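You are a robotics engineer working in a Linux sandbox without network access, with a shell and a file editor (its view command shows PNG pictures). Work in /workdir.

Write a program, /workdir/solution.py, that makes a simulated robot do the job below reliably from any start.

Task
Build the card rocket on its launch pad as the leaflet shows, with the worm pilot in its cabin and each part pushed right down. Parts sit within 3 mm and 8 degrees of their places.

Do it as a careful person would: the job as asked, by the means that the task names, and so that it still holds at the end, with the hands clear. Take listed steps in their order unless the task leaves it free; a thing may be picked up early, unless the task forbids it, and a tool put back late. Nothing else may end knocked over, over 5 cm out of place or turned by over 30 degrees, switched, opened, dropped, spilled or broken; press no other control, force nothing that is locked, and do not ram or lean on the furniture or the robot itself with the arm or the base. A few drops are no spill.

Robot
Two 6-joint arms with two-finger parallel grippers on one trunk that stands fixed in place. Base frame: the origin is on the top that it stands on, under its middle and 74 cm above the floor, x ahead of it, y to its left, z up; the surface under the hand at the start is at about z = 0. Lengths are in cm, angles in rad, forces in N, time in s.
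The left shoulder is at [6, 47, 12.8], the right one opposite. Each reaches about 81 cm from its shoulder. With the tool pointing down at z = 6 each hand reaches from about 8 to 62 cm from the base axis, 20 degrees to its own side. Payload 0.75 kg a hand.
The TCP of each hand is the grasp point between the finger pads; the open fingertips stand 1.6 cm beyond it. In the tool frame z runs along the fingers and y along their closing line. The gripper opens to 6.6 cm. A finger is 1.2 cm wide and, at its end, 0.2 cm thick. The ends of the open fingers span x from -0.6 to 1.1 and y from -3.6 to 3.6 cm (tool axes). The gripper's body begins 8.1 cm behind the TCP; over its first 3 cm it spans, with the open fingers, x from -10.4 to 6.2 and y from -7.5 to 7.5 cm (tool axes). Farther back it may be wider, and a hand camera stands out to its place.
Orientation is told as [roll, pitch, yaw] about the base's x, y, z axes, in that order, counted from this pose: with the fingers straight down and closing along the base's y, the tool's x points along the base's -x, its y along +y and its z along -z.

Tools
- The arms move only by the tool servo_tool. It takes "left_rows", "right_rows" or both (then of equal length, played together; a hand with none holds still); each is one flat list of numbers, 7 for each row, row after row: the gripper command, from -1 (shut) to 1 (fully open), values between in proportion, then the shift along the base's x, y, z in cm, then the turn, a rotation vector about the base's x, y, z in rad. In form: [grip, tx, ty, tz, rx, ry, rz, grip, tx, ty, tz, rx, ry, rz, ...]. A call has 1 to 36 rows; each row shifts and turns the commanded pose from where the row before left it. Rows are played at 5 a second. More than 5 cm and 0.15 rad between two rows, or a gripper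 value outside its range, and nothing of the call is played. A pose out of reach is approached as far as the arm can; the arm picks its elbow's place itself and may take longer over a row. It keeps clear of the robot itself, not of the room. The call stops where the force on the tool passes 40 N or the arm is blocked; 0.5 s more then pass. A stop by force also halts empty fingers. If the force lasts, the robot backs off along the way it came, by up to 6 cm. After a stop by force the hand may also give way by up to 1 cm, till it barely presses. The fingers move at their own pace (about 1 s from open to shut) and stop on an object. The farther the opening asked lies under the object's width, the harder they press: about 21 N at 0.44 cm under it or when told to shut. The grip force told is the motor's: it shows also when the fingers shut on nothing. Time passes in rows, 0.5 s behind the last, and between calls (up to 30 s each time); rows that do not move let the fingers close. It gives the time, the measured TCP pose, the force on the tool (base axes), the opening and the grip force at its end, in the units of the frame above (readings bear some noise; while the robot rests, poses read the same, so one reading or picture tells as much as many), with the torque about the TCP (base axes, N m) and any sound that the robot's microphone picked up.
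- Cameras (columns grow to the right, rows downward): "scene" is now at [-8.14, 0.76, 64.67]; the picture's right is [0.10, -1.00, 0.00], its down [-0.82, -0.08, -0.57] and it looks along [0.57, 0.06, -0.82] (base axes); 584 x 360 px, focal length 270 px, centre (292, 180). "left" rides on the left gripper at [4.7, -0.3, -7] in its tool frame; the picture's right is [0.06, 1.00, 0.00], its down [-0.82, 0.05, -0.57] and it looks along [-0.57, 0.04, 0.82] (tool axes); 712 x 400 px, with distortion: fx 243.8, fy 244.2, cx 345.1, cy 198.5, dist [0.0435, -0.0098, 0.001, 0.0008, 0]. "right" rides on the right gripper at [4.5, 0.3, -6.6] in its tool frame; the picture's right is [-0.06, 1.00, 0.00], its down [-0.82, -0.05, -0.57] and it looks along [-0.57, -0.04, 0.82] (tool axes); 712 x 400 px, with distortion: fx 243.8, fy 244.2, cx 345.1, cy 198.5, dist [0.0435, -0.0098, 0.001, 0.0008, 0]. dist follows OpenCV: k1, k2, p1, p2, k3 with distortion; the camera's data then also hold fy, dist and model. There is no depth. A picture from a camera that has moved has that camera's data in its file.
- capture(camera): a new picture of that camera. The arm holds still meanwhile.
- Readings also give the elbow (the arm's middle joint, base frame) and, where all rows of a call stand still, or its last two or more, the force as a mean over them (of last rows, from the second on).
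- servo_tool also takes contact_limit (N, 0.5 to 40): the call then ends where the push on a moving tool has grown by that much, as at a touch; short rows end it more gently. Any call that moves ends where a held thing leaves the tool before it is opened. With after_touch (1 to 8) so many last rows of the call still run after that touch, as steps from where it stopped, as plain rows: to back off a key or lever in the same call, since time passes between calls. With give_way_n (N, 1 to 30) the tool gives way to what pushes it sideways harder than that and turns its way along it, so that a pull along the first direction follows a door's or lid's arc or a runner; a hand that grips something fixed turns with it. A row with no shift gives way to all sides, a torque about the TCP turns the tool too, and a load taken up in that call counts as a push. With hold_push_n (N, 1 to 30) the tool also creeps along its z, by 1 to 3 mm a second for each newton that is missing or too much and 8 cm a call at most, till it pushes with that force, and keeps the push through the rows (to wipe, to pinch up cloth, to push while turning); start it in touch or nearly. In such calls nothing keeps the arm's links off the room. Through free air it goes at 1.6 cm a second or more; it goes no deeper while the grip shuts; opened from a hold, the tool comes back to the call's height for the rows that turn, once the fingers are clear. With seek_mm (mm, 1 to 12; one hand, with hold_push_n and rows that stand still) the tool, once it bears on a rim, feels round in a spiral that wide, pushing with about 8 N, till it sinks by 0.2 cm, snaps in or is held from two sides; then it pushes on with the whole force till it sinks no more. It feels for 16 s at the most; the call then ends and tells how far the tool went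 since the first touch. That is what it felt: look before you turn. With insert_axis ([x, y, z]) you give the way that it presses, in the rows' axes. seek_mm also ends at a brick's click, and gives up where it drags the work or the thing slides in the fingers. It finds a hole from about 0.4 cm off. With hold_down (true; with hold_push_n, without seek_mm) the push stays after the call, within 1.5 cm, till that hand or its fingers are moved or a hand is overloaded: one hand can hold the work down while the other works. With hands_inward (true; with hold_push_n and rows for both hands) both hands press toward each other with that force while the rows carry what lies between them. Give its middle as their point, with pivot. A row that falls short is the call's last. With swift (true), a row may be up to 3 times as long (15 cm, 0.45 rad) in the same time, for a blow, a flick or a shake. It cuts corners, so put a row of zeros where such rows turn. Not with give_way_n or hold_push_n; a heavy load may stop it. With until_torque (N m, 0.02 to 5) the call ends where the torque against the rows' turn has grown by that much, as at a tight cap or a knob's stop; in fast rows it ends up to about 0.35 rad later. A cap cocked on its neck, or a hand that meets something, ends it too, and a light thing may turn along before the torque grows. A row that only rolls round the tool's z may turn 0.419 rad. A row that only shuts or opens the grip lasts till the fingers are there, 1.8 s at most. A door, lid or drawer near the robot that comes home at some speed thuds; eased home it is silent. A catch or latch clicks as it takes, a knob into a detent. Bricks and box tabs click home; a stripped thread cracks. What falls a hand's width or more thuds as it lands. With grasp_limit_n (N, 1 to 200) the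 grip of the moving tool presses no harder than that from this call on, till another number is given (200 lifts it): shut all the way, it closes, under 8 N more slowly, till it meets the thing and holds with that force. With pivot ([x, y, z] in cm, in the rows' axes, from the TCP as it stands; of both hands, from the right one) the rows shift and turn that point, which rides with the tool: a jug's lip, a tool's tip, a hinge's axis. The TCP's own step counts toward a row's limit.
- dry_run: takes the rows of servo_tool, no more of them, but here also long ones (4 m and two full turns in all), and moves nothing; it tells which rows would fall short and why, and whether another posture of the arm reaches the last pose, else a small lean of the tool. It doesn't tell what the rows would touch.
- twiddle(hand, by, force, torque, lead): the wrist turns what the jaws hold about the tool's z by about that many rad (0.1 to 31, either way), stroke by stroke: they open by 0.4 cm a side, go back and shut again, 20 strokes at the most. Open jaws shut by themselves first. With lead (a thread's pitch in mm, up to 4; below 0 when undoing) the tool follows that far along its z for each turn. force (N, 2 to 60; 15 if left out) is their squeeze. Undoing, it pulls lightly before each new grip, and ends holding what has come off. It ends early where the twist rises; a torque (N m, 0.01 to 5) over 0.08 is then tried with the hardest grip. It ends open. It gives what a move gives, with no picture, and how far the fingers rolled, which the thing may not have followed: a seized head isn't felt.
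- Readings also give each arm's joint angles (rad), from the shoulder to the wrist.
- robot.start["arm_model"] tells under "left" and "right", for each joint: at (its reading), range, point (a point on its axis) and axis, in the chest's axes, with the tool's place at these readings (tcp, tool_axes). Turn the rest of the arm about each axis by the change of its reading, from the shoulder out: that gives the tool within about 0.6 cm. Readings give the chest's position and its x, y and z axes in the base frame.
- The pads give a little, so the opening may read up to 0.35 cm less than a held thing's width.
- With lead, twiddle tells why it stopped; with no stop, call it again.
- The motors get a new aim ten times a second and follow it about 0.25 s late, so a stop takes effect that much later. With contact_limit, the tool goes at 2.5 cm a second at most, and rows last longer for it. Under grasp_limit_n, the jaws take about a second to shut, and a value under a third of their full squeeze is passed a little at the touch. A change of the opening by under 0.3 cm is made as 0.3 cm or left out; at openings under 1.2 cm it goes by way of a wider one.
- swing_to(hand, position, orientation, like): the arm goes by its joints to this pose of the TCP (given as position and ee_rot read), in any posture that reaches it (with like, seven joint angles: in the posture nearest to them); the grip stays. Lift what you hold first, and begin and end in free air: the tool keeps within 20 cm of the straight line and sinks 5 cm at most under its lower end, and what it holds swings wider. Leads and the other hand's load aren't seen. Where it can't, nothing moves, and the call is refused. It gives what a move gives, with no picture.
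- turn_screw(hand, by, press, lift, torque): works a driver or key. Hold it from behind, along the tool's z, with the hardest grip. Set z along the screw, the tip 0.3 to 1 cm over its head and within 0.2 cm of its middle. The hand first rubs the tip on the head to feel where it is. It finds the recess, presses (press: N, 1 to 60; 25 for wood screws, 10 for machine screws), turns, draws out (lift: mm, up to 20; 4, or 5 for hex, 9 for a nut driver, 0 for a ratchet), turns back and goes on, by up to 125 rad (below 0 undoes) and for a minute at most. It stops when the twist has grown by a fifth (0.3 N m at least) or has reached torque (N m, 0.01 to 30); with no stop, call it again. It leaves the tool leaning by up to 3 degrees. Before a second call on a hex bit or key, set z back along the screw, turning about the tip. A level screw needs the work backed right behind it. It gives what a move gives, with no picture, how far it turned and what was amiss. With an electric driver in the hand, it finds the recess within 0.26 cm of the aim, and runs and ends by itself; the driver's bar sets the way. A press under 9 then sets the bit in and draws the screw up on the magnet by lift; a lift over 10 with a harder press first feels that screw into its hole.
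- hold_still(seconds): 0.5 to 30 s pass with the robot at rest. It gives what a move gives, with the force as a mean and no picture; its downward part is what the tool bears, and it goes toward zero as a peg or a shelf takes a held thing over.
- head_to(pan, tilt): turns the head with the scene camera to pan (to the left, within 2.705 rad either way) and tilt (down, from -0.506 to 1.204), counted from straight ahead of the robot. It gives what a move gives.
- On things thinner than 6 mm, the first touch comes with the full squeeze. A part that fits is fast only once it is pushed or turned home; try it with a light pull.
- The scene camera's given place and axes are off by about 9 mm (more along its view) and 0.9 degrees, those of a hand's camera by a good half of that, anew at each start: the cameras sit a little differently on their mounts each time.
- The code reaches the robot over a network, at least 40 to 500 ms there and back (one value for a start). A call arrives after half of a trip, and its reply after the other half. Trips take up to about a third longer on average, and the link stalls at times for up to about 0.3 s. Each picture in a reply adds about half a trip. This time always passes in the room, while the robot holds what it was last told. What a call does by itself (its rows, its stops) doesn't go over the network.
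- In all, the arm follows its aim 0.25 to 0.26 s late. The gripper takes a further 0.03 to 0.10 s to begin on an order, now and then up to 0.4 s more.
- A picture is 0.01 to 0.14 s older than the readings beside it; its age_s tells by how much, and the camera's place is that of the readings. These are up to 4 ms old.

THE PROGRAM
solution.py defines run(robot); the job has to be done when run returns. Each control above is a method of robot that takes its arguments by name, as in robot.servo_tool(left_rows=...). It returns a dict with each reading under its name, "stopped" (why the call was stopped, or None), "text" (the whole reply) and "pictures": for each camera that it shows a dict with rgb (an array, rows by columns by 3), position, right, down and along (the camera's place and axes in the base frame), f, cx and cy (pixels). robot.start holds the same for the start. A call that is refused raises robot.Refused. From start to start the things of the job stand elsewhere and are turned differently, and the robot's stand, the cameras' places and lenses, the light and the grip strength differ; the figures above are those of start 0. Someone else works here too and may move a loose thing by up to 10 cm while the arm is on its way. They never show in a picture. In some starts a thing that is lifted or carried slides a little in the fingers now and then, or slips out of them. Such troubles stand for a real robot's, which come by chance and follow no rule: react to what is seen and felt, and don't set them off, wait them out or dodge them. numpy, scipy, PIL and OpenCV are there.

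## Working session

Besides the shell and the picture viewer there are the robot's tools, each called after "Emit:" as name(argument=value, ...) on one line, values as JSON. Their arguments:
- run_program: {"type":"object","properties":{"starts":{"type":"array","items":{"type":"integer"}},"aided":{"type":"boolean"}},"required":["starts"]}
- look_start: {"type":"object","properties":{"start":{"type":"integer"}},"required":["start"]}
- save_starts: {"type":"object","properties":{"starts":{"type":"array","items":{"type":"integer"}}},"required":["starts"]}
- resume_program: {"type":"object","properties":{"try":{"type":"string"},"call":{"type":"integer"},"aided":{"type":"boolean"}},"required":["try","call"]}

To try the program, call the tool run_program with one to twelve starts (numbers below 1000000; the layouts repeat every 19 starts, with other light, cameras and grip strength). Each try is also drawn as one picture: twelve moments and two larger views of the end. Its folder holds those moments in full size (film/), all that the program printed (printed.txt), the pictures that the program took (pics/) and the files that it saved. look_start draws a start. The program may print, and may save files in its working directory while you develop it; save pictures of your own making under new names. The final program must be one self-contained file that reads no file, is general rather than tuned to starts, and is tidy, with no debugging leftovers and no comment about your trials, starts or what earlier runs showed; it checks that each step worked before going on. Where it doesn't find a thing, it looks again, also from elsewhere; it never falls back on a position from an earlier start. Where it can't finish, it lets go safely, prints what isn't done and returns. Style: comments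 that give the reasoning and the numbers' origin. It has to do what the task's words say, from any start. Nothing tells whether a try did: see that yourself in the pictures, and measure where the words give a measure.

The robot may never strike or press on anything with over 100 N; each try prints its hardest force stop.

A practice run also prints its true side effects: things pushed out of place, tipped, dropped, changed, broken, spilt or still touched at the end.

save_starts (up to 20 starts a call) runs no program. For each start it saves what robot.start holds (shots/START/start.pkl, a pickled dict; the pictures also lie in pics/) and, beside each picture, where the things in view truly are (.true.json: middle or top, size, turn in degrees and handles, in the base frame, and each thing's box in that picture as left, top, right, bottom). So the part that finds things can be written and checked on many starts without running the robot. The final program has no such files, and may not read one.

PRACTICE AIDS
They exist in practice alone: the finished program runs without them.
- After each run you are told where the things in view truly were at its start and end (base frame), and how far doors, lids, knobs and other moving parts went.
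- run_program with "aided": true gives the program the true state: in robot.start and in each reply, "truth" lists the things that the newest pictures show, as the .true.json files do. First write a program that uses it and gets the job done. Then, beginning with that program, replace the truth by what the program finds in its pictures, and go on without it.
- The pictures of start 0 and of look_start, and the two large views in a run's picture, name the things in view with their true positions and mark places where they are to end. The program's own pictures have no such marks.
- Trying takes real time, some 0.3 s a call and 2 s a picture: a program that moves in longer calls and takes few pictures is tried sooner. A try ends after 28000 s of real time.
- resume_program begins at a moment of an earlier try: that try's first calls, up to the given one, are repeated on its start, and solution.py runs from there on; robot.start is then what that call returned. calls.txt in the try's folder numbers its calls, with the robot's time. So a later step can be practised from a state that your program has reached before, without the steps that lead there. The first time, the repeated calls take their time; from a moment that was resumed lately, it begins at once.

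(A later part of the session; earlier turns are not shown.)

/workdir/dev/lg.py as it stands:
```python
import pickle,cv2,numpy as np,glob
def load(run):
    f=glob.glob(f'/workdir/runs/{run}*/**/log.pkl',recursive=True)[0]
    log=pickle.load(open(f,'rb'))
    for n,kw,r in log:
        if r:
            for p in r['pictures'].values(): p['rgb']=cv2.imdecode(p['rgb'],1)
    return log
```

```bash
cd /workdir/dev; cat p7_see.py; cat e7.py rec.py mk.sh sim.py t66.py t51.py
```

```text
# ---------------------------------------------------------------- finding things

SEEN = 0.6                      # the share of its outline that shows that a thing is there
AGREEMENT = loose(0.2, 0.007)   # of two camera poses, after the calibration


class Survey(Room):
    """Calibrates the arms and cameras on the pad, and finds the things."""

    def __init__(self, robot):
        super().__init__(robot)
        self.head_error = pose()        # the head camera's true pose in its given one

    def look_round(self):
        for arm in self.arms:
            self.park(arm)
        view = View(self.robot.capture(camera="scene")["pictures"]["scene"])
        view.pose = view.pose @ self.head_error
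        return view

    def overviews(self):
        """Pictures of the table: the head's, then the hands', which see behind things."""
        yield self.look_round()
        for (x, y), arm in itertools.product([(0, 5), (-8, 25), (-28, 18)], self.arms):
            spot = apply(self.board, [x, math.copysign(y, arm.shoulder[1]), 0])
            self.park(self.other(arm))
            if self.aim(arm, spot, 28, arm.azimuth(spot), 0.4, margin=4):
                yield arm.look()

    def bodies(self, without=()):
        """All that is known and can hide something."""
        return [Body(FITTINGS, self.board)] + [Body(thing.plain, thing.pose)
                                               for thing in self.things(without)]

    def find_board(self, view):
        """The mat is the largest green patch. The leaflet hides its far edge."""
        green = cv2.morphologyEx((view.likeness[MAT] > 0.5).astype(np.uint8), cv2.MORPH_CLOSE,
                                 np.ones((3, 3)))
        count, labels, stats, _ = cv2.connectedComponentsWithStats(green)
        if count < 2:
            raise Trouble("the board is not in sight")
        pixels = np.argwhere(labels == 1 + stats[1:, cv2.CC_STAT_AREA].argmax())[:, ::-1]
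        rays, eye = view.rays(pixels) @ view.pose[:3, :3].T, view.pose[:3, 3]
        points = eye + rays * (MAT_TOP - eye[2]) / rays[:, 2:]
        yaw = wrap(math.radians(cv2.minAreaRect(points[:, :2].astype(np.float32))[2]), math.pi / 2)
        low, high = np.percentile(points @ turn(yaw * Z), [0.5, 99.5], axis=0)
        T = pose(turn(yaw * Z)) @ pose(at=[low[0] + MAT_HALF[0], (low[1] + high[1]) / 2, 0])
        mat = Body(MAT_SHAPE, T, loose(2.0, 0, yaw=0.05, rise=0))
        fit = Fit([view], [mat], [Body(FITTINGS, T, carrier=mat)], reaches=(8, 6, 5, 4))
        self.board = fit.pose(mat)

    def likely_spots(self, thing, view):
        """The free places on the table where the view shows most of a thing's colour."""
        like = np.clip(5 * view.likeness[thing.paint] - 4, 0, 1)
        if thing.paint == WHITE:        # so is the table, but it is plain
            grey = view.rgb.mean(2)
            like = like * np.clip(np.abs(grey - cv2.GaussianBlur(grey, (0, 0), 2)) / 12, 0, 1)
        grid = np.stack(np.meshgrid(np.arange(-10, 62.0), np.arange(-45, 46.0), 0), -1)[:, :, 0]
        grid[..., 2] = self.floor(grid, thing) + min(thing.half[2], 2.4)
        seen = apply(inverse(view.pose), grid)
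        heat = cv2.remap(cv2.GaussianBlur(like, (0, 0), 1.5), view.project(seen).astype(np.float32),
                         None, cv2.INTER_LINEAR) * (seen[..., 2] > 5)
        # What is known already may have the same colour: the leaflet's drawings above all.
        lit = heat > 0.02
        known = [(body.shape, inverse(view.pose) @ body.pose) for body in self.bodies([thing])]
        depth, paint = cast(known + view.fingers, seen[lit] / seen[lit][:, 2:])
        heat[lit] *= (depth > seen[lit][:, 2]) & (paint != thing.paint)
        heat = cv2.GaussianBlur(heat, (0, 0), 0.5 * thing.half[0])
        peaks = (heat == cv2.dilate(heat, np.ones((7, 7)))) & (heat > max(0.03, 0.3 * heat.max()))
        return grid[peaks][np.argsort(-heat[peaks])][:6]

    def stood(self, thing, R, ray_from, ray_to):
        """The pose at which a thing so turned rests with its middle on a ray."""
        rise = -((thing.plain.points - thing.middle) @ R[2]).min()
        centre = ray_to
        for _ in range(2):
            share = (self.floor(centre, thing) + rise - ray_from[2]) / (ray_to[2] - ray_from[2])
            centre = ray_from + share * (ray_to - ray_from)
        return pose(R, centre - R @ thing.middle)

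    def refit(self, thing, T, views, reaches=(8, 5, 3, 2, 2)):
        """Fit a thing that rests near a pose: the share of its outline found, and its pose."""
        if thing is self.pad:
            spread = loose(1.0, 0, yaw=0.1, rise=0)
        else:
            spread = loose(0.5, 0.15, yaw=0 if thing.round else 0.1)
        body = Body(thing.plain, T, spread)
        fit = Fit(views, [body], self.bodies([thing]), reaches, spacing=2.0)
        share = min(fit.found(body, view) for view in views)
        for view in views:
            view.pose = fit.pose(view)
        return share, fit.pose(body)

    def search_at(self, thing, view, spot):
        """Try each way of resting near a spot: the share found and the pose of the best."""
        hiding, eye, tries = self.bodies([thing]), view.pose[:3, 3], []
        for R in thing.attitudes(heading(self.board[:, 0])):
            T, merit = slide_over(view, thing.plain, self.stood(thing, R, eye, spot), hiding, 3)
            tries.append((merit, self.stood(thing, R, eye, apply(T, thing.middle))))
        reach = round(2 + 0.5 * view.focal[0] / length(spot - eye))     # half a centimetre
        # Far off, several ways look alike; upright is the likeliest.
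        tries.sort(key=lambda entry: -entry[0] - 0.15 * (tilt_of(entry[1]) < 0.1))
        return max((self.refit(thing, T, [view], (reach, 3, 2, 2)) for _, T in tries[:5]),
                   key=lambda entry: entry[0] + 0.2 / reach * math.cos(tilt_of(entry[1])))

    def search(self, thing, view):
        """The poses at which a view may show a thing, the likeliest first."""
        taken = [other.solid() for other in self.things([thing]) if other not in self.built]
        leaflet = box(self.board @ LEAFLET, [-1, -21, -2], [30, 21, 40])
        finds = []
        for rank, spot in enumerate(self.likely_spots(thing, view)):
            share, T = self.search_at(thing, view, spot)
            LOG('  spot', thing.name, spot, share, apply(T, thing.middle))
            if share > SEEN - 0.1 and clearance(apply(T, [thing.middle]), taken + [leaflet]) > 0:
                finds.append((share - 0.03 * rank, T))
        return [T for _, T in sorted(finds, key=first, reverse=True)]

    def gone(self, thing, view):
        if thing.pose is None:
            return True
        share, T = self.refit(thing, thing.pose, [view], (3, 2, 2))
        LOG('  there', thing.name, share, apply(T, thing.middle) - thing.centre)
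        # The head camera places the pad to 2 mm, the small parts to 5 mm.
        limit = 0.5 if thing is self.pad else 1.0
        return share < SEEN or length(apply(T, thing.middle) - thing.centre) > limit

    def update(self, view):
        """See where the pad and the loose parts are now; somebody may have moved them."""
        if self.gone(self.pad, view):
            self.find_pad(view)
        lost = {part: part.pose for part in self.parts[len(self.built):]
                if not self.holder(part) and self.gone(part, view)}
        for part in lost:
            part.pose = None
        # The cabin comes last, as it is the likeliest to be mistaken. What shows nowhere may
        # just be hidden, so the arms go on keeping clear of its place.
        for part in sorted(lost, key=lambda part: part.paint == WHITE):
            part.pose = next(iter(self.search(part, view)), lost[part])

    def move_pad(self, T):
        """The pad stands at a new place on the mat, and the rocket with it."""
        yaw = heading(T[:, 0])
        if self.pad.pose is not None:
            before = heading(self.pad.pose[:, 0])
            yaw = before + wrap(yaw - before, self.pad.period)
        T = pose(turn(yaw * Z), [T[0, 3], T[1, 3], MAT_TOP])
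        for part in self.built:
            part.pose = T @ inverse(self.pad.pose) @ part.pose
        self.pad.pose = T

    def find_pad(self, head_view):
        for view in itertools.chain([head_view], self.overviews()):
            for T in self.search(self.pad, view):
                return self.move_pad(T)
        raise Trouble("the launch pad is not in sight")

    def fit_fingers(self, arm):
        """Where the camera sits on the hand, from the fingers: it is off by up to 2 cm."""
        view, fits = arm.first_view, []
        bodies = [Body(*finger) for finger in arm.fingers(pose(), FINGER_ENDS)]
        view.spread = loose(0.4, 0.01, rise=0.8)
        for along in (-1.6, -0.8, 0, 0.8, 1.6):
            view.pose = arm.given_mount @ pose(at=along * Z)
            fit = Fit([view], bodies, reaches=(16, 12, 8, 5, 3, 2))
            fits.append((np.mean([fit.found(body) for body in bodies]), fit.pose(view), fit.normal))
        share, mount, normal = max(fits, key=first)
        LOG('fingers', arm.side, share, gap(pose(), inverse(arm.given_mount) @ mount))
        if share < 0.4:
            mount, normal = arm.given_mount, np.eye(6)
        return (gap(pose(), inverse(arm.given_mount) @ mount),
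                np.linalg.cholesky(normal).T / view.spread)

    def sight_pad(self, view):
        """The pad's pose in a hand camera's view, or None."""
        hiding = self.bodies([self.pad])
        tries = [slide_over(view, self.pad.plain, turned(self.pad.pose, a * Z), hiding, 3)
                 for a in (-0.08, -0.04, 0, 0.04, 0.08)]
        body = Body(self.pad.plain, max(tries, key=lambda entry: entry[1])[0], loose(1.0, 0.05))
        fit = Fit([view], [body], hiding, reaches=(12, 8, 5, 3, 2, 2))
        LOG('sight', fit.found(body), len(fit.hits(body)), gap(self.pad.pose, fit.pose(body)))
        return inverse(view.pose) @ fit.pose(body) if fit.found(body) > SEEN else None

    @staticmethod
    def ripple(view, seen):
        """How much the brightness of the pad's top changes along its x and y; least along the grain."""
        side = np.r_[np.arange(-6.5, -1, 0.25), np.arange(1, 6.5, 0.25)]     # beside the slots
        grid = np.stack(np.meshgrid(side, side, PAD_HEIGHT), -1)[:, :, 0]
        here, *beside = (view.colours(view.project(apply(seen, grid + step))).mean(2)
                         for step in (0 * X, 0.3 * X, 0.3 * Y))
        return np.median(np.abs(np.array(beside) - here), axis=(1, 2))

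    def adjust(self, sightings, mounts):
        """Find the joint offsets, camera mounts and pad pose that explain the sightings best."""
        before = self.pad.pose

        def misses(x):
            for arm, values in zip(self.arms, x[3:].reshape(2, 12)):
                arm.offsets, arm.mount_error = values[:6].copy(), values[6:].copy()
            self.pad.pose = before @ pose(turn(x[2] * Z), [x[0], x[1], 0])
            return np.array([gap(arm.chain(read + arm.offsets)[0] @ arm.mount @ seen,
                                 self.pad.pose) for arm, read, seen in sightings])

        def residuals(x):
            # Sightings repeat to about 0.7 mm and 0.004 rad; offsets are a few degrees at most.
            return np.concatenate(
                [(misses(x) / np.repeat([0.07, 0.004], 3)).ravel()]
                + [np.r_[arm.offsets / 0.04, 0.5 * sureness @ (arm.mount_error - mount)]
                   for arm, (mount, sureness) in zip(self.arms, mounts)])
        x = np.concatenate([np.zeros(3)] + [np.r_[a.offsets, a.mount_error] for a in self.arms])
        left = misses(least_squares(residuals, x, loss="soft_l1", x_scale="jac", max_nfev=12).x)
        # All else was placed by the head camera as the pad was, so it moves along.
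        change = self.pad.pose @ inverse(before)
        self.board = change @ self.board
        for part in self.things([self.pad]):
            part.pose = change @ part.pose
        return left

    def calibrate_arms(self, mounts):
        """The joints read off by fixed angles. Views of the pad from all round tell them.

        Returns how much the pad's top ripples along its x and y in these views.
        """
        sightings, ripple = [], np.zeros(2)
        for arm in self.arms:
            for k, (distance, yaw, lean, roll) in enumerate([
                    (32, 0, 0.4, 0), (26, 0.7, 0.3, 0.25), (28, 0.3, 0.85, -0.1),
                    (22, -0.3, 0.7, 0.3), (24, -0.8, 0.3, -0.25), (21, 0, 0.1, 0),
                    (34, 0.1, 0.6, -0.35)]):
                top = apply(self.pad.pose, PAD_HEIGHT * Z)
                # Till the first views are in, the hand may be 5 cm from where it seems to be.
                if not self.aim(arm, top, distance, arm.azimuth(top) + yaw, lean, roll,
                                margin=max(6 - 2 * k, 3)):
                    continue
                view = arm.look()
                seen = self.sight_pad(view)
                if seen is not None:
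                    sightings.append((arm, view.read, seen))
                    ripple += self.ripple(view, seen)
                    misses = self.adjust(sightings, mounts)
            self.park(arm)
            if sum(entry[0] is arm for entry in sightings) < 6:
                raise Trouble("the launch pad was not where it had been seen")
        LOG('calib', len(sightings), np.abs(misses).max(0), misses.std(0))
        for arm in self.arms:
            LOG(arm.side, np.degrees(arm.offsets), arm.mount_error)
        if np.abs(misses[:, :3]).max() > 0.4:
            raise Trouble("the views of the launch pad do not agree")
        return ripple

    def calibrate_head(self, view):
        """Set the head camera right by the pad, which the hands have placed."""
        given = view.pose @ inverse(self.head_error)
        view.spread = loose(1.5, 0.02)
        pad, mat = Body(self.pad.plain, self.pad.pose), Body(MAT_SHAPE, self.board)
        mat.spread = loose(1.0, 0, yaw=0.03, rise=0)
        hiding = [Body(FITTINGS, self.board, carrier=mat)] + self.bodies([self.pad])[1:]
        fit = Fit([view], [pad, mat], hiding, reaches=(6, 4, 3, 2, 2), spacing=2.0)
        LOG('head', fit.found(pad), fit.found(mat), gap(given, fit.pose(view)))
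        self.head_error, self.board = inverse(given) @ fit.pose(view), fit.pose(mat)

    def orient_pad(self, ripple):
        """As in the leaflet, the red card follows the grain (x) and the pilot faces us (y)."""
        LOG('grain', ripple)
        T = turned(self.pad.pose, math.pi / 2 * (ripple[0] > ripple[1]) * Z)
        self.pad.pose = turned(T, math.pi * (T[0, 1] > 0) * Z)

    def prepare(self):
        """Find the board and the things on it, and calibrate both arms and all three cameras."""
        mounts = [self.fit_fingers(arm) for arm in self.arms]
        for arm, (mount, _) in zip(self.arms, mounts):
            arm.offsets, arm.mount_error = np.zeros(6), mount
        self.head_error, self.pad.pose = pose(), None
        view = self.look_round()
        self.find_board(view)
        self.update(view)
        pad_seen = self.pad.pose
        ripple = self.calibrate_arms(mounts)
        self.head_error = inverse(view.pose) @ self.pad.pose @ inverse(pad_seen) @ view.pose
        view = self.look_round()
        if self.gone(self.pad, view):
            raise Trouble("the launch pad was moved while the hands looked at it")
        self.calibrate_head(view)
        self.orient_pad(ripple)

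    def spin(self, part, T, views, hiding):
        """Turn a round part about its axis till its slits, windows or eyes are where they show."""
        paints = sorted([part.paint, WHITE if part.faced else ANY])

        def merit(angle):
            body = Body(part.shape, T @ pose(turn(angle * Z)))
            fit = Fit(views, [body], hiding, reaches=(2,), spacing=1.5)
            return sum((outline.weight[(np.sort(outline.paints) == paints).all(1)] - 0.2).sum()
                       for outline in fit.outlines)
        angles = np.arange(0, part.period, min(0.15, part.period / 16))
        merits = np.array([merit(angle) for angle in angles])
        LOG('spin', part.name, merits.max() - np.median(merits), merits.round().astype(int).tolist())
        return T @ pose(turn(angles[merits.argmax()] * Z))

    def inspect(self, part):
        """Look at a part closely from two sides. False if it is not where it was seen."""
        T, views, hiding = part.pose, [], self.bodies([part])
        arm = min(self.arms, key=lambda arm: length(arm.shoulder - part.centre))
        self.park(self.other(arm))
        arm.set_opening(FULL_OPENING)
        # From the robot's side first, where the cards in their racks show their faces.
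        side = math.copysign(1, arm.shoulder[1])
        for distance, yaw, lean in ((20, 0.8 * side, 0.5), (17, -0.4 * side * part.round, 0.3)):
            spot = apply(T, part.middle)
            if not self.aim(arm, spot, distance, arm.azimuth(spot) + yaw, lean):
                return False
            views.append(arm.look())
            if len(views) == 2:
                views[0].spread = AGREEMENT
                share, T = self.refit(part, T, views)
            else:
                # It most likely rests on the table; if not, it may be as it was last seen.
                T = slide_over(views[0], part.plain, T, hiding, 1.5)[0]
                share, T = max(self.search_at(part, views[0], spot), self.refit(part, T, views),
                               key=lambda entry: min(entry[0], 0.7))
            LOG('inspect', part.name, share, apply(T, part.middle), math.degrees(tilt_of(T)))
            if share < SEEN - 0.1:
                return False
        if part.marked:
            T = self.spin(part, T, views, hiding)
        # The pilot's face may have been turned away, so it gets a look from where it seems to be.
        if part.faced and tilt_of(T) < 0.5 and self.aim(arm, spot, 14, heading(-T[:, 0]), 0.3):
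            views[1].spread = AGREEMENT
            views.append(arm.look())
            T = self.spin(part, self.refit(part, T, views)[1], views, hiding)
        part.pose, part.views = T, views
        return True

    def whereabouts(self, part):
        """Poses at which a part may be: as last seen, as seen from elsewhere, or in its place."""
        if part.pose is not None:
            yield part.pose
        for view in self.overviews():
            part.pose = None
            yield from self.search(part, view)[:2]
        yield self.pad.pose @ part.seat

    def locate(self, part):
        """Find a part's exact pose."""
        for part.pose in self.whereabouts(part):
            if self.inspect(part):
                return
        part.pose = None
        raise Trouble(f"the {part.name} is not in sight")


def TRUE(S,part):
    T={}
    for n,kw,r in S.robot.log[-8:]:
        if r.get('truth'): T=r['truth']
    pad=[t for t in T if t['name']=='launch pad']; ts=[t for t in T if t['name'] in part.name]
    if not pad or not ts: return None
    return [((np.array(t['centre'])-pad[0]['centre']-part.seat[:3,3]-part.middle+[0,0,1.5]).round(2).tolist(),t['yaw']-pad[0]['yaw'],t['tilt']) for t in ts]
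def run(robot):
    robot=Rec(robot)
    try:
        S=Builder(robot); S.build(); S.finish(); LOG('BUILT',len(S.built))
    except Exception:
        import traceback; LOG(traceback.format_exc())
    finally: robot.save()
_OUT=[]
def LOG(*a):
    import sys,time
    np.set_printoptions(precision=3,suppress=True,linewidth=220)
    a=[round(float(v),3) if isinstance(v,(float,np.floating)) else v for v in a]
    if _OUT: print('[%d]'%len(_OUT[1].log),*a,file=_OUT[0],flush=True)
    else: print(*a)
class Rec:
    "development only: keeps every call and reply"
    def __init__(s,robot):
        s._r=robot; s.start=robot.start; s.Refused=robot.Refused; s.log=[('start',{},s._slim(robot.start))]; s.truth={}
        s._note_truth(robot.start); _OUT[:]=[open('out.txt','w'),s]
    def _note_truth(s,r):
        for t in r.get('truth',[]): s.truth[t['name']+(str(int(t['centre'][1]<s.mid(r))) if t['name']=='fin card' else '')]=t
    def mid(s,r): return 0
    def _slim(s,r):
        r=dict(r); r['pictures']={k:{kk:(cv2.imencode('.png',np.ascontiguousarray(vv))[1] if kk=='rgb' else vv) for kk,vv in v.items()} for k,v in r.get('pictures',{}).items()}
        return r
    def __getattr__(s,n):
        f=getattr(s._r,n)
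        def g(**kw):
            r=f(**kw); s.log.append((n,kw,s._slim(r))); s._note_truth(r); return r
        return g
    def save(s):
        import pickle
        pickle.dump(s.log,open('log.pkl','wb'))
def DEBUG(fit): pass
#!/bin/bash
# mk.sh experiment.py : pieces + recorder + experiment -> solution.py
cd /workdir/dev; cat p[0-9]_*.py rec.py "$@" > ../solution.py; python3 -c "import ast;ast.parse(open('../solution.py').read())"
"offline: a perfect arm and the poses found in the start pictures"
from kit import *
import kit,os
class Kin:
    class Refused(Exception): pass
    def __init__(s,st): s.start=st; s.n=0
def world(n,cls=None):
    st=pickle.load(open(f'/workdir/shots/{n}/start.pkl','rb')); S=(cls or Builder)(Kin(st))
    f=f'/tmp/world{n}.pkl'
    if not os.path.exists(f):
        T=json.load(open(glob.glob(f'/workdir/shots/{n}/pics/*scene*.true.json')[0])); T=T if isinstance(T,list) else T.get('things',T)
        v=View(st['pictures']['scene']); L=kit.LOG; kit.LOG=lambda *a:None; S.find_board(v); S.update(v); kit.LOG=L
        b=[t for t in T if 'board' in t['name']][0]; board=pose(turn(math.radians(b['yaw']+90)*Z),np.r_[b['centre'][:2],0])
        t=[t for t in T if t['name']=='launch pad'][0]; pad=pose(turn(math.radians(t['yaw'])*Z),np.r_[t['centre'][:2],.9]); pad=turned(pad,math.pi*(pad[0,1]>0)*Z)
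        P=[]
        for k,p in enumerate(S.parts):
            if k<2: P.append(board@RACKS[k]@pose(turn(math.pi/2*Z),[0,0,1.2])); continue
            ts=[t for t in T if t['name'] in p.name]
            if not ts: P.append(p.pose); continue
            R=np.eye(3) if p.pose is None or ts[0]['tilt']<3 else p.pose[:3,:3]
            P.append(pose(R,ts[0]['centre']-R@p.middle))
        pickle.dump((board,pad,P),open(f,'wb'))
    S.board,S.pad.pose,P=pickle.load(open(f,'rb'))
    for p,T in zip(S.parts,P): p.pose=T
    for a in S.arms:
        def follow(path,a=a): a.read=path[-1].copy(); S.robot.n+=len(path)
        def opening(w,a=a,**k): a.opening=w
        a.follow=follow; a.set_opening=opening
    for a in S.arms: S.park(a)
    return S
def saved(name):
    d=pickle.load(open(f'/tmp/aside_{name}.pkl','rb')); run=name.rsplit('_',1)[0]; S=world(int(run.split('start')[1])%19)
    S.board,S.pad.pose=d['board'],d['pad']
    for p,T in zip(S.parts,d['parts']): p.pose=T
    S.built=S.parts[:d['built']]; return S
from sim import *
S=saved('025_start1006_367'); p=S.parts[6]; print(p.pose)
t=time.time(); print(S.plan(p,S.seats(p)) is None,time.time()-t)
arm=S.arms[1]; res=[]
for g in S.grasps(p,p.pose):
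    e=effort(arm,p.pose@g)
    if e<np.inf and abs((p.pose@g)[2,1])<0.01: res.append((round(math.atan2(g[0,2]*g[0,0]+g[1,2]*g[1,0],-g[2,2]) if 0 else math.degrees(math.acos(-g[2,2]))),round(e,2),round(S.tightness(arm,p,p.pose,g),2),round(arm.stretch(p.pose@g)),round((p.pose@g)[2,0],1)))
print(res)
spots=S.free_spots(p); print(np.array(spots))
for T in spins(pose(),math.pi/6):
    L=S.stood(p,T[:3,:3]@turn(p.lying*X),spots[0]+Z,spots[0]); t=time.time(); r=S.plan(p,S.seats(p),L); print(L[:3,2],r and round(r[0],2),round(time.time()-t,1))
from sim import *
kit.LOG=lambda *a:None
def carry(S,p,plan,watch):
    _,arm,grasp,place=plan; w=S.other(arm)
    S.park(w); arm.opening=opening_for(p); S.go(arm,arm.posture(p.pose@grasp@pose(at=-BACK_OFF*Z))); arm.move(p.pose@grasp); arm.load=p,inverse(grasp); arm.opening=p.width
    arm.move(shifted(arm.tool,3*Z)); S.check_load=lambda a:None
    if watch: S.bring(arm,place@grasp)
    else: S.go(arm,arm.posture(shifted(place,3*Z)@grasp))
    d=apply(place,2*Z)-(w.tool@w.mount)[:3,3]
    t='%s c%.1f T%.0f L%.0f'%(arm.side[0],plan[0],math.degrees(math.acos(-(p.pose@grasp)[2,2])),math.degrees(math.acos(-(place@grasp)[2,2])))
    if watch: t+=' f%.2f'%abs(unit(d)@(place@grasp)[:3,1])
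    else: t+=' ASIDE tilt%.0f ->'%math.degrees(tilt_of(place))
    arm.move(place@grasp); arm.load=None; p.pose=place; arm.opening=opening_for(p); arm.move(arm.tool@pose(at=-BACK_OFF*Z))
    return t
for n in map(int,sys.argv[1:]):
    S=world(n); row=[]; t0=time.time()
    for p in S.parts:
        t=''
        if p.pose is None: t='hid'
        else:
          try:
            plan=S.plan(p,S.seats(p))
            if not plan:
                plan=next(filter(None,(S.plan(p,pl) for pl in S.rests(p))),None)
                if plan: t=carry(S,p,plan,False)+' '; plan=S.plan(p,S.seats(p))
            t+=carry(S,p,plan,True) if plan else 'NOPLAN'
          except Trouble as e: t+=str(e).upper()
        for a in S.arms: a.load=None
        row.append(t); p.pose=S.pad.pose@p.seat; S.built.append(p)
        for a in S.arms:
            try: S.park(a)
            except Trouble as t: row.append('PARK'); a.read=a.parked
    print(n,'%.0fs'%(time.time()-t0),' | '.join(row),flush=True)
```

```bash
cd /workdir/dev; cat kit.py | head -40; ls /tmp/aside_* /tmp/world*; time python3 t66.py
```

```text
import sys,glob,json,pickle,time; sys.path.insert(0,'/workdir/dev')
from lg import load
for f in sorted(glob.glob('/workdir/dev/p[0-9]_*.py'))+['/workdir/dev/rec.py']: exec(compile(open(f).read(),f,'exec'))
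TRUE=lambda *a:None
np.set_printoptions(precision=3,suppress=True,linewidth=200)
def draw(view,outlines,k=3,box=None,pad=25,gamma=0.8,text=None):
    pts=np.concatenate([o.at for o in outlines]+[np.zeros((0,2))])
    if box is None and len(pts):
        lo=np.maximum(pts.min(0)-pad,0).astype(int); hi=np.minimum(pts.max(0)+pad,view.size).astype(int)
    elif box is None: lo,hi=np.zeros(2,int),view.size; k=0.5
    else: lo,hi=np.array(box[:2]),np.array(box[2:])
    im=(255*(view.rgb[lo[1]:hi[1],lo[0]:hi[0],::-1]/255)**gamma).astype(np.uint8)
    im=cv2.resize(im,None,fx=k,fy=k,interpolation=cv2.INTER_CUBIC)
    for o in outlines:
        w=getattr(o,'weight',np.ones(len(o.at))); off=getattr(o,'offset',np.zeros(len(o.at)))
        for p,ww,oo,c in zip(o.at,w,off,o.crease):
            q=((p-lo+0.5)*k-0.5)
            col=((255,255,0) if c else (0,255,0)) if ww>0.2*(0.5 if c else 1) and abs(oo)<1 else (255,0,255)
            cv2.circle(im,tuple(np.rint(q*16).astype(int)),14,col,-1,cv2.LINE_AA,4)
    im=(im[::-1,::-1] if view.size[0]>600 else im).copy()
    if text: cv2.putText(im,text,(2,11),0,.4,(0,0,0),3); cv2.putText(im,text,(2,11),0,.4,(0,255,255),1)
    return im
def sheet(ims,name='/workdir/v/a.png',W=1500):
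    rows=[];cur=[];w=0
    for im in ims:
        if cur and w+im.shape[1]>W: rows.append(cur);cur=[];w=0
        cur.append(im);w+=im.shape[1]
    rows.append(cur)
    W=max(sum(i.shape[1] for i in r) for r in rows)
    out=[]
    for r in rows:
        h=max(i.shape[0] for i in r); a=np.zeros((h,W,3),np.uint8); x=0
        for i in r: a[:i.shape[0],x:x+i.shape[1]]=i; x+=i.shape[1]
        out.append(a)
    cv2.imwrite(name,np.vstack(out))
def truth_of(r):
    T={}
    for t in r['truth']: T.setdefault(t['name'],[]).append(t)
    return T
class Replay:
/tmp/aside_025_start1002_378.pkl
/tmp/aside_025_start1005_322.pkl
/tmp/aside_025_start1005_458.pkl
/tmp/aside_025_start1005_494.pkl
/tmp/aside_025_start1005_523.pkl
/tmp/aside_025_start1005_551.pkl
/tmp/aside_025_start1005_580.pkl
/tmp/aside_025_start1005_615.pkl
/tmp/aside_025_start1005_650.pkl
/tmp/aside_025_start1005_679.pkl
/tmp/aside_025_start1006_367.pkl
/tmp/aside_025_start1009_325.pkl
/tmp/aside_025_start1009_359.pkl
/tmp/aside_025_start1011_155.pkl
/tmp/aside_025_start1011_173.pkl
/tmp/world0.pkl
/tmp/world1.pkl
/tmp/world10.pkl
/tmp/world11.pkl
/tmp/world12.pkl
/tmp/world13.pkl
/tmp/world14.pkl
/tmp/world15.pkl
/tmp/world16.pkl
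/tmp/world17.pkl
/tmp/world18.pkl
/tmp/world2.pkl
/tmp/world3.pkl
/tmp/world4.pkl
/tmp/world5.pkl
/tmp/world6.pkl
/tmp/world7.pkl
/tmp/world8.pkl
/tmp/world9.pkl
[[  0.999  -0.003   0.049  21.126]
 [  0.046  -0.311  -0.949 -29.269]
 [  0.018   0.95   -0.311   3.082]
 [  0.      0.      0.      1.   ]]
True 0.15857982635498047
[(166, np.float64(1.22), inf, 37, np.float64(0.8)), (160, np.float64(1.04), inf, 36, np.float64(0.8)), (155, np.float64(0.87), inf, 35, np.float64(0.7)), (149, np.float64(0.71), np.float64(0.3), 34, np.float64(0.7)), (143, np.float64(0.57), np.float64(0.0), 33, np.float64(0.6)), (138, np.float64(0.44), 0.0, 31, np.float64(0.5)), (132, np.float64(0.32), 0.0, 30, np.float64(0.4)), (126, np.float64(0.23), 0.0, 29, np.float64(0.3)), (120, np.float64(0.15), 0.0, 28, np.float64(0.2)), (115, np.float64(0.09), 0.0, 26, np.float64(0.1)), (109, np.float64(0.05), 0.0, 25, np.float64(0.0)), (103, np.float64(0.03), 0.0, 24, np.float64(-0.1)), (97, np.float64(0.03), 0.0, 22, np.float64(-0.2)), (92, np.float64(0.05), np.float64(0.0), 21, np.float64(-0.3)), (86, np.float64(0.09), np.float64(0.5), 20, np.float64(-0.4)), (80, np.float64(0.15), inf, 19, np.float64(-0.5)), (74, np.float64(0.23), inf, 18, np.float64(-0.6)), (69, np.float64(0.33), inf, 17, np.float64(-0.6)), (63, np.float64(0.45), inf, 17, np.float64(-0.7)), (57, np.float64(0.58), inf, 16, np.float64(-0.8)), (52, np.float64(0.73), inf, 16, np.float64(-0.8)), (52, np.float64(0.81), inf, 16, np.float64(0.8)), (57, np.float64(0.68), inf, 16, np.float64(0.8)), (63, np.float64(0.56), inf, 17, np.float64(0.7)), (69, np.float64(0.46), inf, 17, np.float64(0.6)), (74, np.float64(0.37), inf, 18, np.float64(0.6)), (80, np.float64(0.3), inf, 19, np.float64(0.5)), (86, np.float64(0.24), inf, 20, np.float64(0.4)), (92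, np.float64(0.21), np.float64(0.04), 21, np.float64(0.3)), (97, np.float64(0.19), 0.0, 22, np.float64(0.2)), (103, np.float64(0.19), 0.0, 23, np.float64(0.1)), (109, np.float64(0.21), 0.0, 25, np.float64(-0.0)), (115, np.float64(0.25), 0.0, 26, np.float64(-0.1)), (120, np.float64(0.31), 0.0, 27, np.float64(-0.2)), (126, np.float64(0.38), 0.0, 28, np.float64(-0.3)), (132, np.float64(0.47), 0.0, 30, np.float64(-0.4)), (138, np.float64(0.58), 0.0, 31, np.float64(-0.5)), (143, np.float64(0.7), 0.0, 32, np.float64(-0.6)), (149, np.float64(0.84), 0.0, 33, np.float64(-0.7)), (155, np.float64(0.98), 0.0, 35, np.float64(-0.7)), (160, np.float64(1.14), np.float64(0.0), 36, np.float64(-0.8)), (166, np.float64(1.31), np.float64(0.27), 37, np.float64(-0.8))]
[[ 28.02  -20.669   0.9  ]
 [ 31.02  -20.699   0.9  ]
 [ 28.05  -17.669   0.9  ]
 [ 34.02  -20.729   0.9  ]
 [ 31.05  -17.699   0.9  ]
 [ 25.021 -20.639   0.9  ]
 [ 34.05  -17.729   0.9  ]
 [ 37.02  -20.759   0.9  ]]
[ 0.    -0.951 -0.309] None 0.5
[ 0.476 -0.824 -0.309] None 0.5
[ 0.824 -0.476 -0.309] None 0.4
[ 0.951 -0.    -0.309] None 0.3
[ 0.824  0.476 -0.309] None 0.1
[ 0.476  0.824 -0.309] None 0.1
[ 0.     0.951 -0.309] None 0.2
[-0.476  0.824 -0.309] None 0.4
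[-0.824  0.476 -0.309] None 0.4
[-0.951  0.    -0.309] None 0.4
[-0.824 -0.476 -0.309] None 0.3
[-0.476 -0.824 -0.309] None 0.4
real	0m5.479s
user	0m5.465s
sys	0m0.100s
```

```bash
cd /workdir/dev; cat p4_view.py
```

```text
# ---------------------------------------------------------------- pictures

FIXED = np.zeros(6)


def loose(shift, tilt, yaw=None, rise=None):
    """How far (standard deviations) a fit may shift and turn something in its own axes."""
    return np.array([shift, shift, shift if rise is None else rise,
                     tilt, tilt, tilt if yaw is None else yaw], float)


class Body:
    """A shape at a pose. A fit may move it by `spread`, and moves it along with its carrier."""

    def __init__(self, shape, T, spread=FIXED, carrier=None):
        self.shape, self.pose, self.spread, self.carrier = shape, T, spread, carrier


class View(Body):
    """One picture with its lens, its camera's pose and each paint's likeness."""

    def __init__(self, picture, white=None):
        axes = np.column_stack([picture[k] for k in ("right", "down", "along")])
        super().__init__(None, pose(Rotation.from_matrix(axes).as_matrix(), picture["position"]))
        self.fingers = []               # (shape, pose in the camera) of what rides with it
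        self.rgb = np.asarray(picture["rgb"], np.float32)
        self.focal = np.array([picture["f"], picture.get("fy", picture["f"])], float)
        # The lens data count from the picture's corner, the arrays from the first pixel's middle.
        self.centre = np.array([picture["cx"], picture["cy"]], float) - 0.5
        self.dist = np.array(picture.get("dist", np.zeros(5)), float)
        self.size = np.array(self.rgb.shape[1::-1])
        self.white = self.find_white() if white is None else white
        self.likeness = paint_likeness(cv2.GaussianBlur(self.rgb, (0, 0), 0.7) / self.white)

    def find_white(self):
        """The camera's colour cast, from the table, wall and paper, which are bright and grey."""
        pixels = self.rgb[::3, ::3].reshape(-1, 3)
        top = pixels.max(1)
        pale = (top > 90) & (top < 245) & (pixels.min(1) > 0.65 * top)
        pale &= pixels[:, 0] > 0.9 * pixels[:, 1]
        if pale.sum() < 100:
            return np.ones(3, np.float32)
        return np.median(pixels[pale] / pixels[pale, 1:2], axis=0)

    def project(self, points):
        depth = np.maximum(points[..., 2], 1e-3)
        x, y = points[..., 0] / depth, points[..., 1] / depth
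        k1, k2, p1, p2, k3 = self.dist
        r2 = np.minimum(x * x + y * y, 3.5)     # the lens formula folds back beyond the corners
        gain = 1 + r2 * (k1 + r2 * (k2 + r2 * k3))
        return np.stack([x * gain + 2 * p1 * x * y + p2 * (r2 + 2 * x * x),
                         y * gain + 2 * p2 * x * y + p1 * (r2 + 2 * y * y)],
                        -1) * self.focal + self.centre

    def rays(self, pixels):
        flat = ((np.asarray(pixels, float) - self.centre) / self.focal).reshape(-1, 1, 2)
        flat = cv2.undistortPoints(flat, np.eye(3), self.dist).reshape(-1, 2)
        return np.column_stack([flat, np.ones(len(flat))])

    def holds(self, pixels, margin=3):
        return ((pixels > margin) & (pixels < self.size - 1 - margin)).all(-1)

    def colours(self, pixels):
        return cv2.remap(self.rgb, pixels.astype(np.float32), None, cv2.INTER_CUBIC,
                         borderMode=cv2.BORDER_REPLICATE)

    def suits(self, own, other, pixels):
        """How well pixels suit one side of an edge between two paints."""
        column, row = np.moveaxis(np.clip(np.rint(pixels), 0, self.size - 1).astype(int), -1, 0)
        return np.where(own == NONE, 1 - OWN_COLOUR[other] * self.likeness[other, row, column],
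                        self.likeness[own, row, column])


def cast(bodies, rays):
    """Depth and paint of the first face on each ray. Bodies: (shape, pose in the camera)."""
    depth, paint = np.full(len(rays), np.inf), np.full(len(rays), NONE)
    for shape, T in bodies:
        a, b, c = np.moveaxis(apply(T, shape.triangles), 1, 0)
        ab = np.cross(a, b)
        volume = (ab * c).sum(1)
        front = np.flatnonzero(volume < 0)
        a, b, c = a[front], b[front], c[front]
        u, v, w = rays @ ab[front].T, rays @ np.cross(b, c).T, rays @ np.cross(c, a).T
        ray, face = np.nonzero((u < 0) & (v < 0) & (w < 0))
        hit = volume[front[face]] / (u[ray, face] + v[ray, face] + w[ray, face])
        order = np.argsort(-hit)
        order = order[hit[order] < depth[ray[order]]]
        depth[ray[order]] = hit[order]
        paint[ray[order]] = shape.triangle_paints[front[face[order]]]
    return depth, paint


class Outline:
    """Points along the edges of one body that a view should show, with the paints beside them."""

    def __init__(self, view, shape, T, bodies, spacing=3.0):
        lines, paints = shape.lines(inverse(T)[:3, 3])
        ends = apply(T, lines)
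        pixels = np.minimum(np.linalg.norm(np.diff(view.project(ends), axis=1)[:, 0], axis=1), 600)
        total = np.r_[0, np.cumsum(pixels + 1e-6)]
        steps = np.arange(spacing / 2, total[-1], spacing)
        line = np.searchsorted(total, steps) - 1
        share = ((steps - total[line]) / (pixels[line] + 1e-6))[:, None]
        points = lines[line, 0] * (1 - share) + lines[line, 1] * share
        seen = apply(T, points)
        at = view.project(seen)
        along = unit(view.project(seen + 0.01 * unit(ends[line, 1] - ends[line, 0])) - at)
        across = np.column_stack([-along[:, 1], along[:, 0]])
        paints = paints[line]
        keep = np.flatnonzero(view.holds(at) & (seen[:, 2] > 1))
        if len(keep):
            rays = [seen[keep] / seen[keep, 2:]] + [
                view.rays(at[keep] + step * across[keep]) for step in (-1.8, 1.8)]
            depth, paint = cast(bodies, np.concatenate(rays))
            beside = paint.reshape(3, -1)[1:].T
            paints[keep] = np.where(paints[keep] < 0, beside, paints[keep])
            shown = depth[:len(keep)] > seen[keep, 2] - 0.08
            if FINGER not in shape.triangle_paints:
                shown &= (beside != FINGER).all(1)
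            keep = keep[shown & (paints[keep] != NONE).any(1)]
        self.view, self.points, self.at = view, points[keep], at[keep]
        self.along, self.across, self.paints = along[keep], across[keep], paints[keep]
        self.crease = self.paints[:, 0] == self.paints[:, 1]

    def strength(self, offsets):
        """How sharp and how well coloured an edge lies at offsets across each point.

        The offsets are half a pixel apart; the outermost four on each side get no answer.
        """
        spots = self.at[:, None] + offsets[:, None] * self.across[:, None]
        colours = sum(self.view.colours(spots + step * self.along[:, None])
                      for step in (-1.2, 0, 1.2)) / 3
        slope = np.linalg.norm(colours[:, 6:-2] - colours[:, 2:-6]
                               + colours[:, 5:-3] - colours[:, 3:-5], axis=2) / 3
        left, right = self.paints[:, :1], self.paints[:, 1:]
        return slope, (self.view.suits(left, right, spots[:, :-8])
                       * self.view.suits(right, left, spots[:, 8:]))

    def match(self, reach):
        """Find each point's edge within reach (pixels): its offset and a weight from 0 to 1."""
        self.offset, self.weight = np.zeros((2, len(self.at)))
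        if not len(self.at):
            return
        offsets = np.arange(-reach - 2.5, reach + 2.6, 0.5)
        slope, suits = self.strength(offsets)
        before, here, after = slope[:, :-2], slope[:, 1:-1], slope[:, 2:]
        offsets = offsets[5:-5]
        # Picture grain makes slopes of about 2 grey levels a pixel, true edges of 5 to 50.
        merit = ((here >= before) & (here > after)) * suits[:, 1:-1] * here ** 2 / (here ** 2 + 25)
        best = (np.arange(len(merit)),
                (merit * here ** 0.3 / (1 + (1.5 * offsets / reach) ** 2)).argmax(1))
        bend = np.minimum(before[best] - 2 * here[best] + after[best], -1e-6)
        self.offset = offsets[best[1]] + np.clip(0.25 * (before - after)[best] / bend, -0.25, 0.25)
        self.weight = merit[best] * np.where(self.crease, 0.5 * (reach <= 3), 1.0)

    def errors(self, T):
        moved = self.view.project(apply(T, self.points)) - self.at
        return (moved * self.across).sum(1) - self.offset


class Fit:
    """Least-squares fit of bodies and cameras, so that the bodies' edges fall on the pictures'.

    Edges are sought within each of the reaches (pixels) in turn. `hiding` only covers things.
    """

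    def __init__(self, views, bodies, hiding=(), reaches=(8, 5, 3, 2, 2), spacing=3.0):
        self.movable = [thing for thing in [*views, *bodies] if thing.spread.any()]
        self.spread = np.concatenate([thing.spread for thing in self.movable] + [[]])
        self.pairs = list(itertools.product(views, bodies))
        self.x = np.zeros(len(self.spread))     # in units of the spread
        for reach in reaches:
            self.outlines = []
            for view in views:
                seen = [(body.shape, self.in_view(view, body, self.x))
                        for body in [*bodies, *hiding]]
                self.outlines += [Outline(view, *own, seen + view.fingers, spacing)
                                  for own in seen[:len(bodies)]]
            for outline in self.outlines:
                outline.match(reach)
            if self.movable:
                self.improve(reach)

    def improve(self, reach):
        weight = np.concatenate([outline.weight for outline in self.outlines])
        error = self.errors(self.x)
        slopes = np.column_stack([(self.errors(self.x + step) - error) * 1e3 if spread
                                  else 0 * error for step, spread
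                                  in zip(1e-3 * np.eye(len(self.x)), self.spread)])
        step = np.zeros(len(self.x))
        for tolerance in np.geomspace(reach, max(reach / 4, 0.5), 6):
            # Neighbouring points err together, so each counts as if it were a pixel out.
            w = weight / (1 + ((error + slopes @ step) / tolerance) ** 2) ** 2
            w = w / max(1, reach / 3) ** 2
            self.normal = slopes.T @ (w[:, None] * slopes) + np.eye(len(step))
            step = -np.linalg.solve(self.normal, slopes.T @ (w * error) + self.x)
        self.x = self.x + step

    def pose(self, thing, x=None):
        x = self.x if x is None else x
        T = thing.pose
        if thing in self.movable:
            T = T @ nudge((x * self.spread)[6 * self.movable.index(thing):])
        if thing.carrier:
            T = self.pose(thing.carrier, x) @ inverse(thing.carrier.pose) @ T
        return T

    def in_view(self, view, body, x):
        return inverse(self.pose(view, x)) @ self.pose(body, x)

    def errors(self, x):
        return np.concatenate([outline.errors(self.in_view(*pair, x))
                               for outline, pair in zip(self.outlines, self.pairs)])

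    def hits(self, body, view=None):
        """For each point of a body's outline, whether an edge lies where the fit puts it."""
        return np.concatenate([
            ((outline.weight > 0.2) & (np.abs(outline.errors(self.in_view(*pair, self.x))) < 1))[
                ~outline.crease]
            for outline, pair in zip(self.outlines, self.pairs)
            if pair[1] is body and view in (None, pair[0])])

    def found(self, body, view=None):
        """The share of a body's outline that was found; a dozen points are too few to tell."""
        hits = self.hits(body, view)
        return hits.sum() / max(len(hits), 16)


def slide_over(view, shape, T, hiding, reach):
    """Slide a body across the view by up to `reach` (cm): its best pose and merit (0 to 1)."""
    to_camera = inverse(view.pose)
    T = to_camera @ T
    bodies = [(shape, T)] + [(body.shape, to_camera @ body.pose) for body in hiding]
    middle = apply(T, shape.points.mean(0))
    scale = view.focal[0] / max(middle[2], 1)   # pixels to the cm
    stride = max(1, round(reach * scale / 10))
    outline = Outline(view, shape, T, bodies + view.fingers, spacing=2.0 + stride)
    use = ~outline.crease
    if use.sum() < 8:
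        return view.pose @ T, 0.0
    at, across, paints = outline.at[use], outline.across[use], outline.paints[use]
    steps = stride * np.arange(-10, 11)
    shifts = np.stack(np.meshgrid(steps, steps), -1).reshape(-1, 2)
    sides = [at[:, None] + shifts + k * (1 + 0.7 * stride) * across[:, None] for k in (-1, 1)]
    contrast = ((view.colours(sides[0]) - view.colours(sides[1])) ** 2).sum(2)
    merit = contrast / (contrast + 15 ** 2)
    for k in (0, 1):
        merit = merit * view.suits(paints[:, k, None], paints[:, 1 - k, None], sides[k])
    merit = merit.mean(0)
    ray = view.rays(view.project(middle) + shifts[merit.argmax()])[0]
    return view.pose @ shifted(T, unit(ray) * length(middle) - middle), float(merit.max())
```

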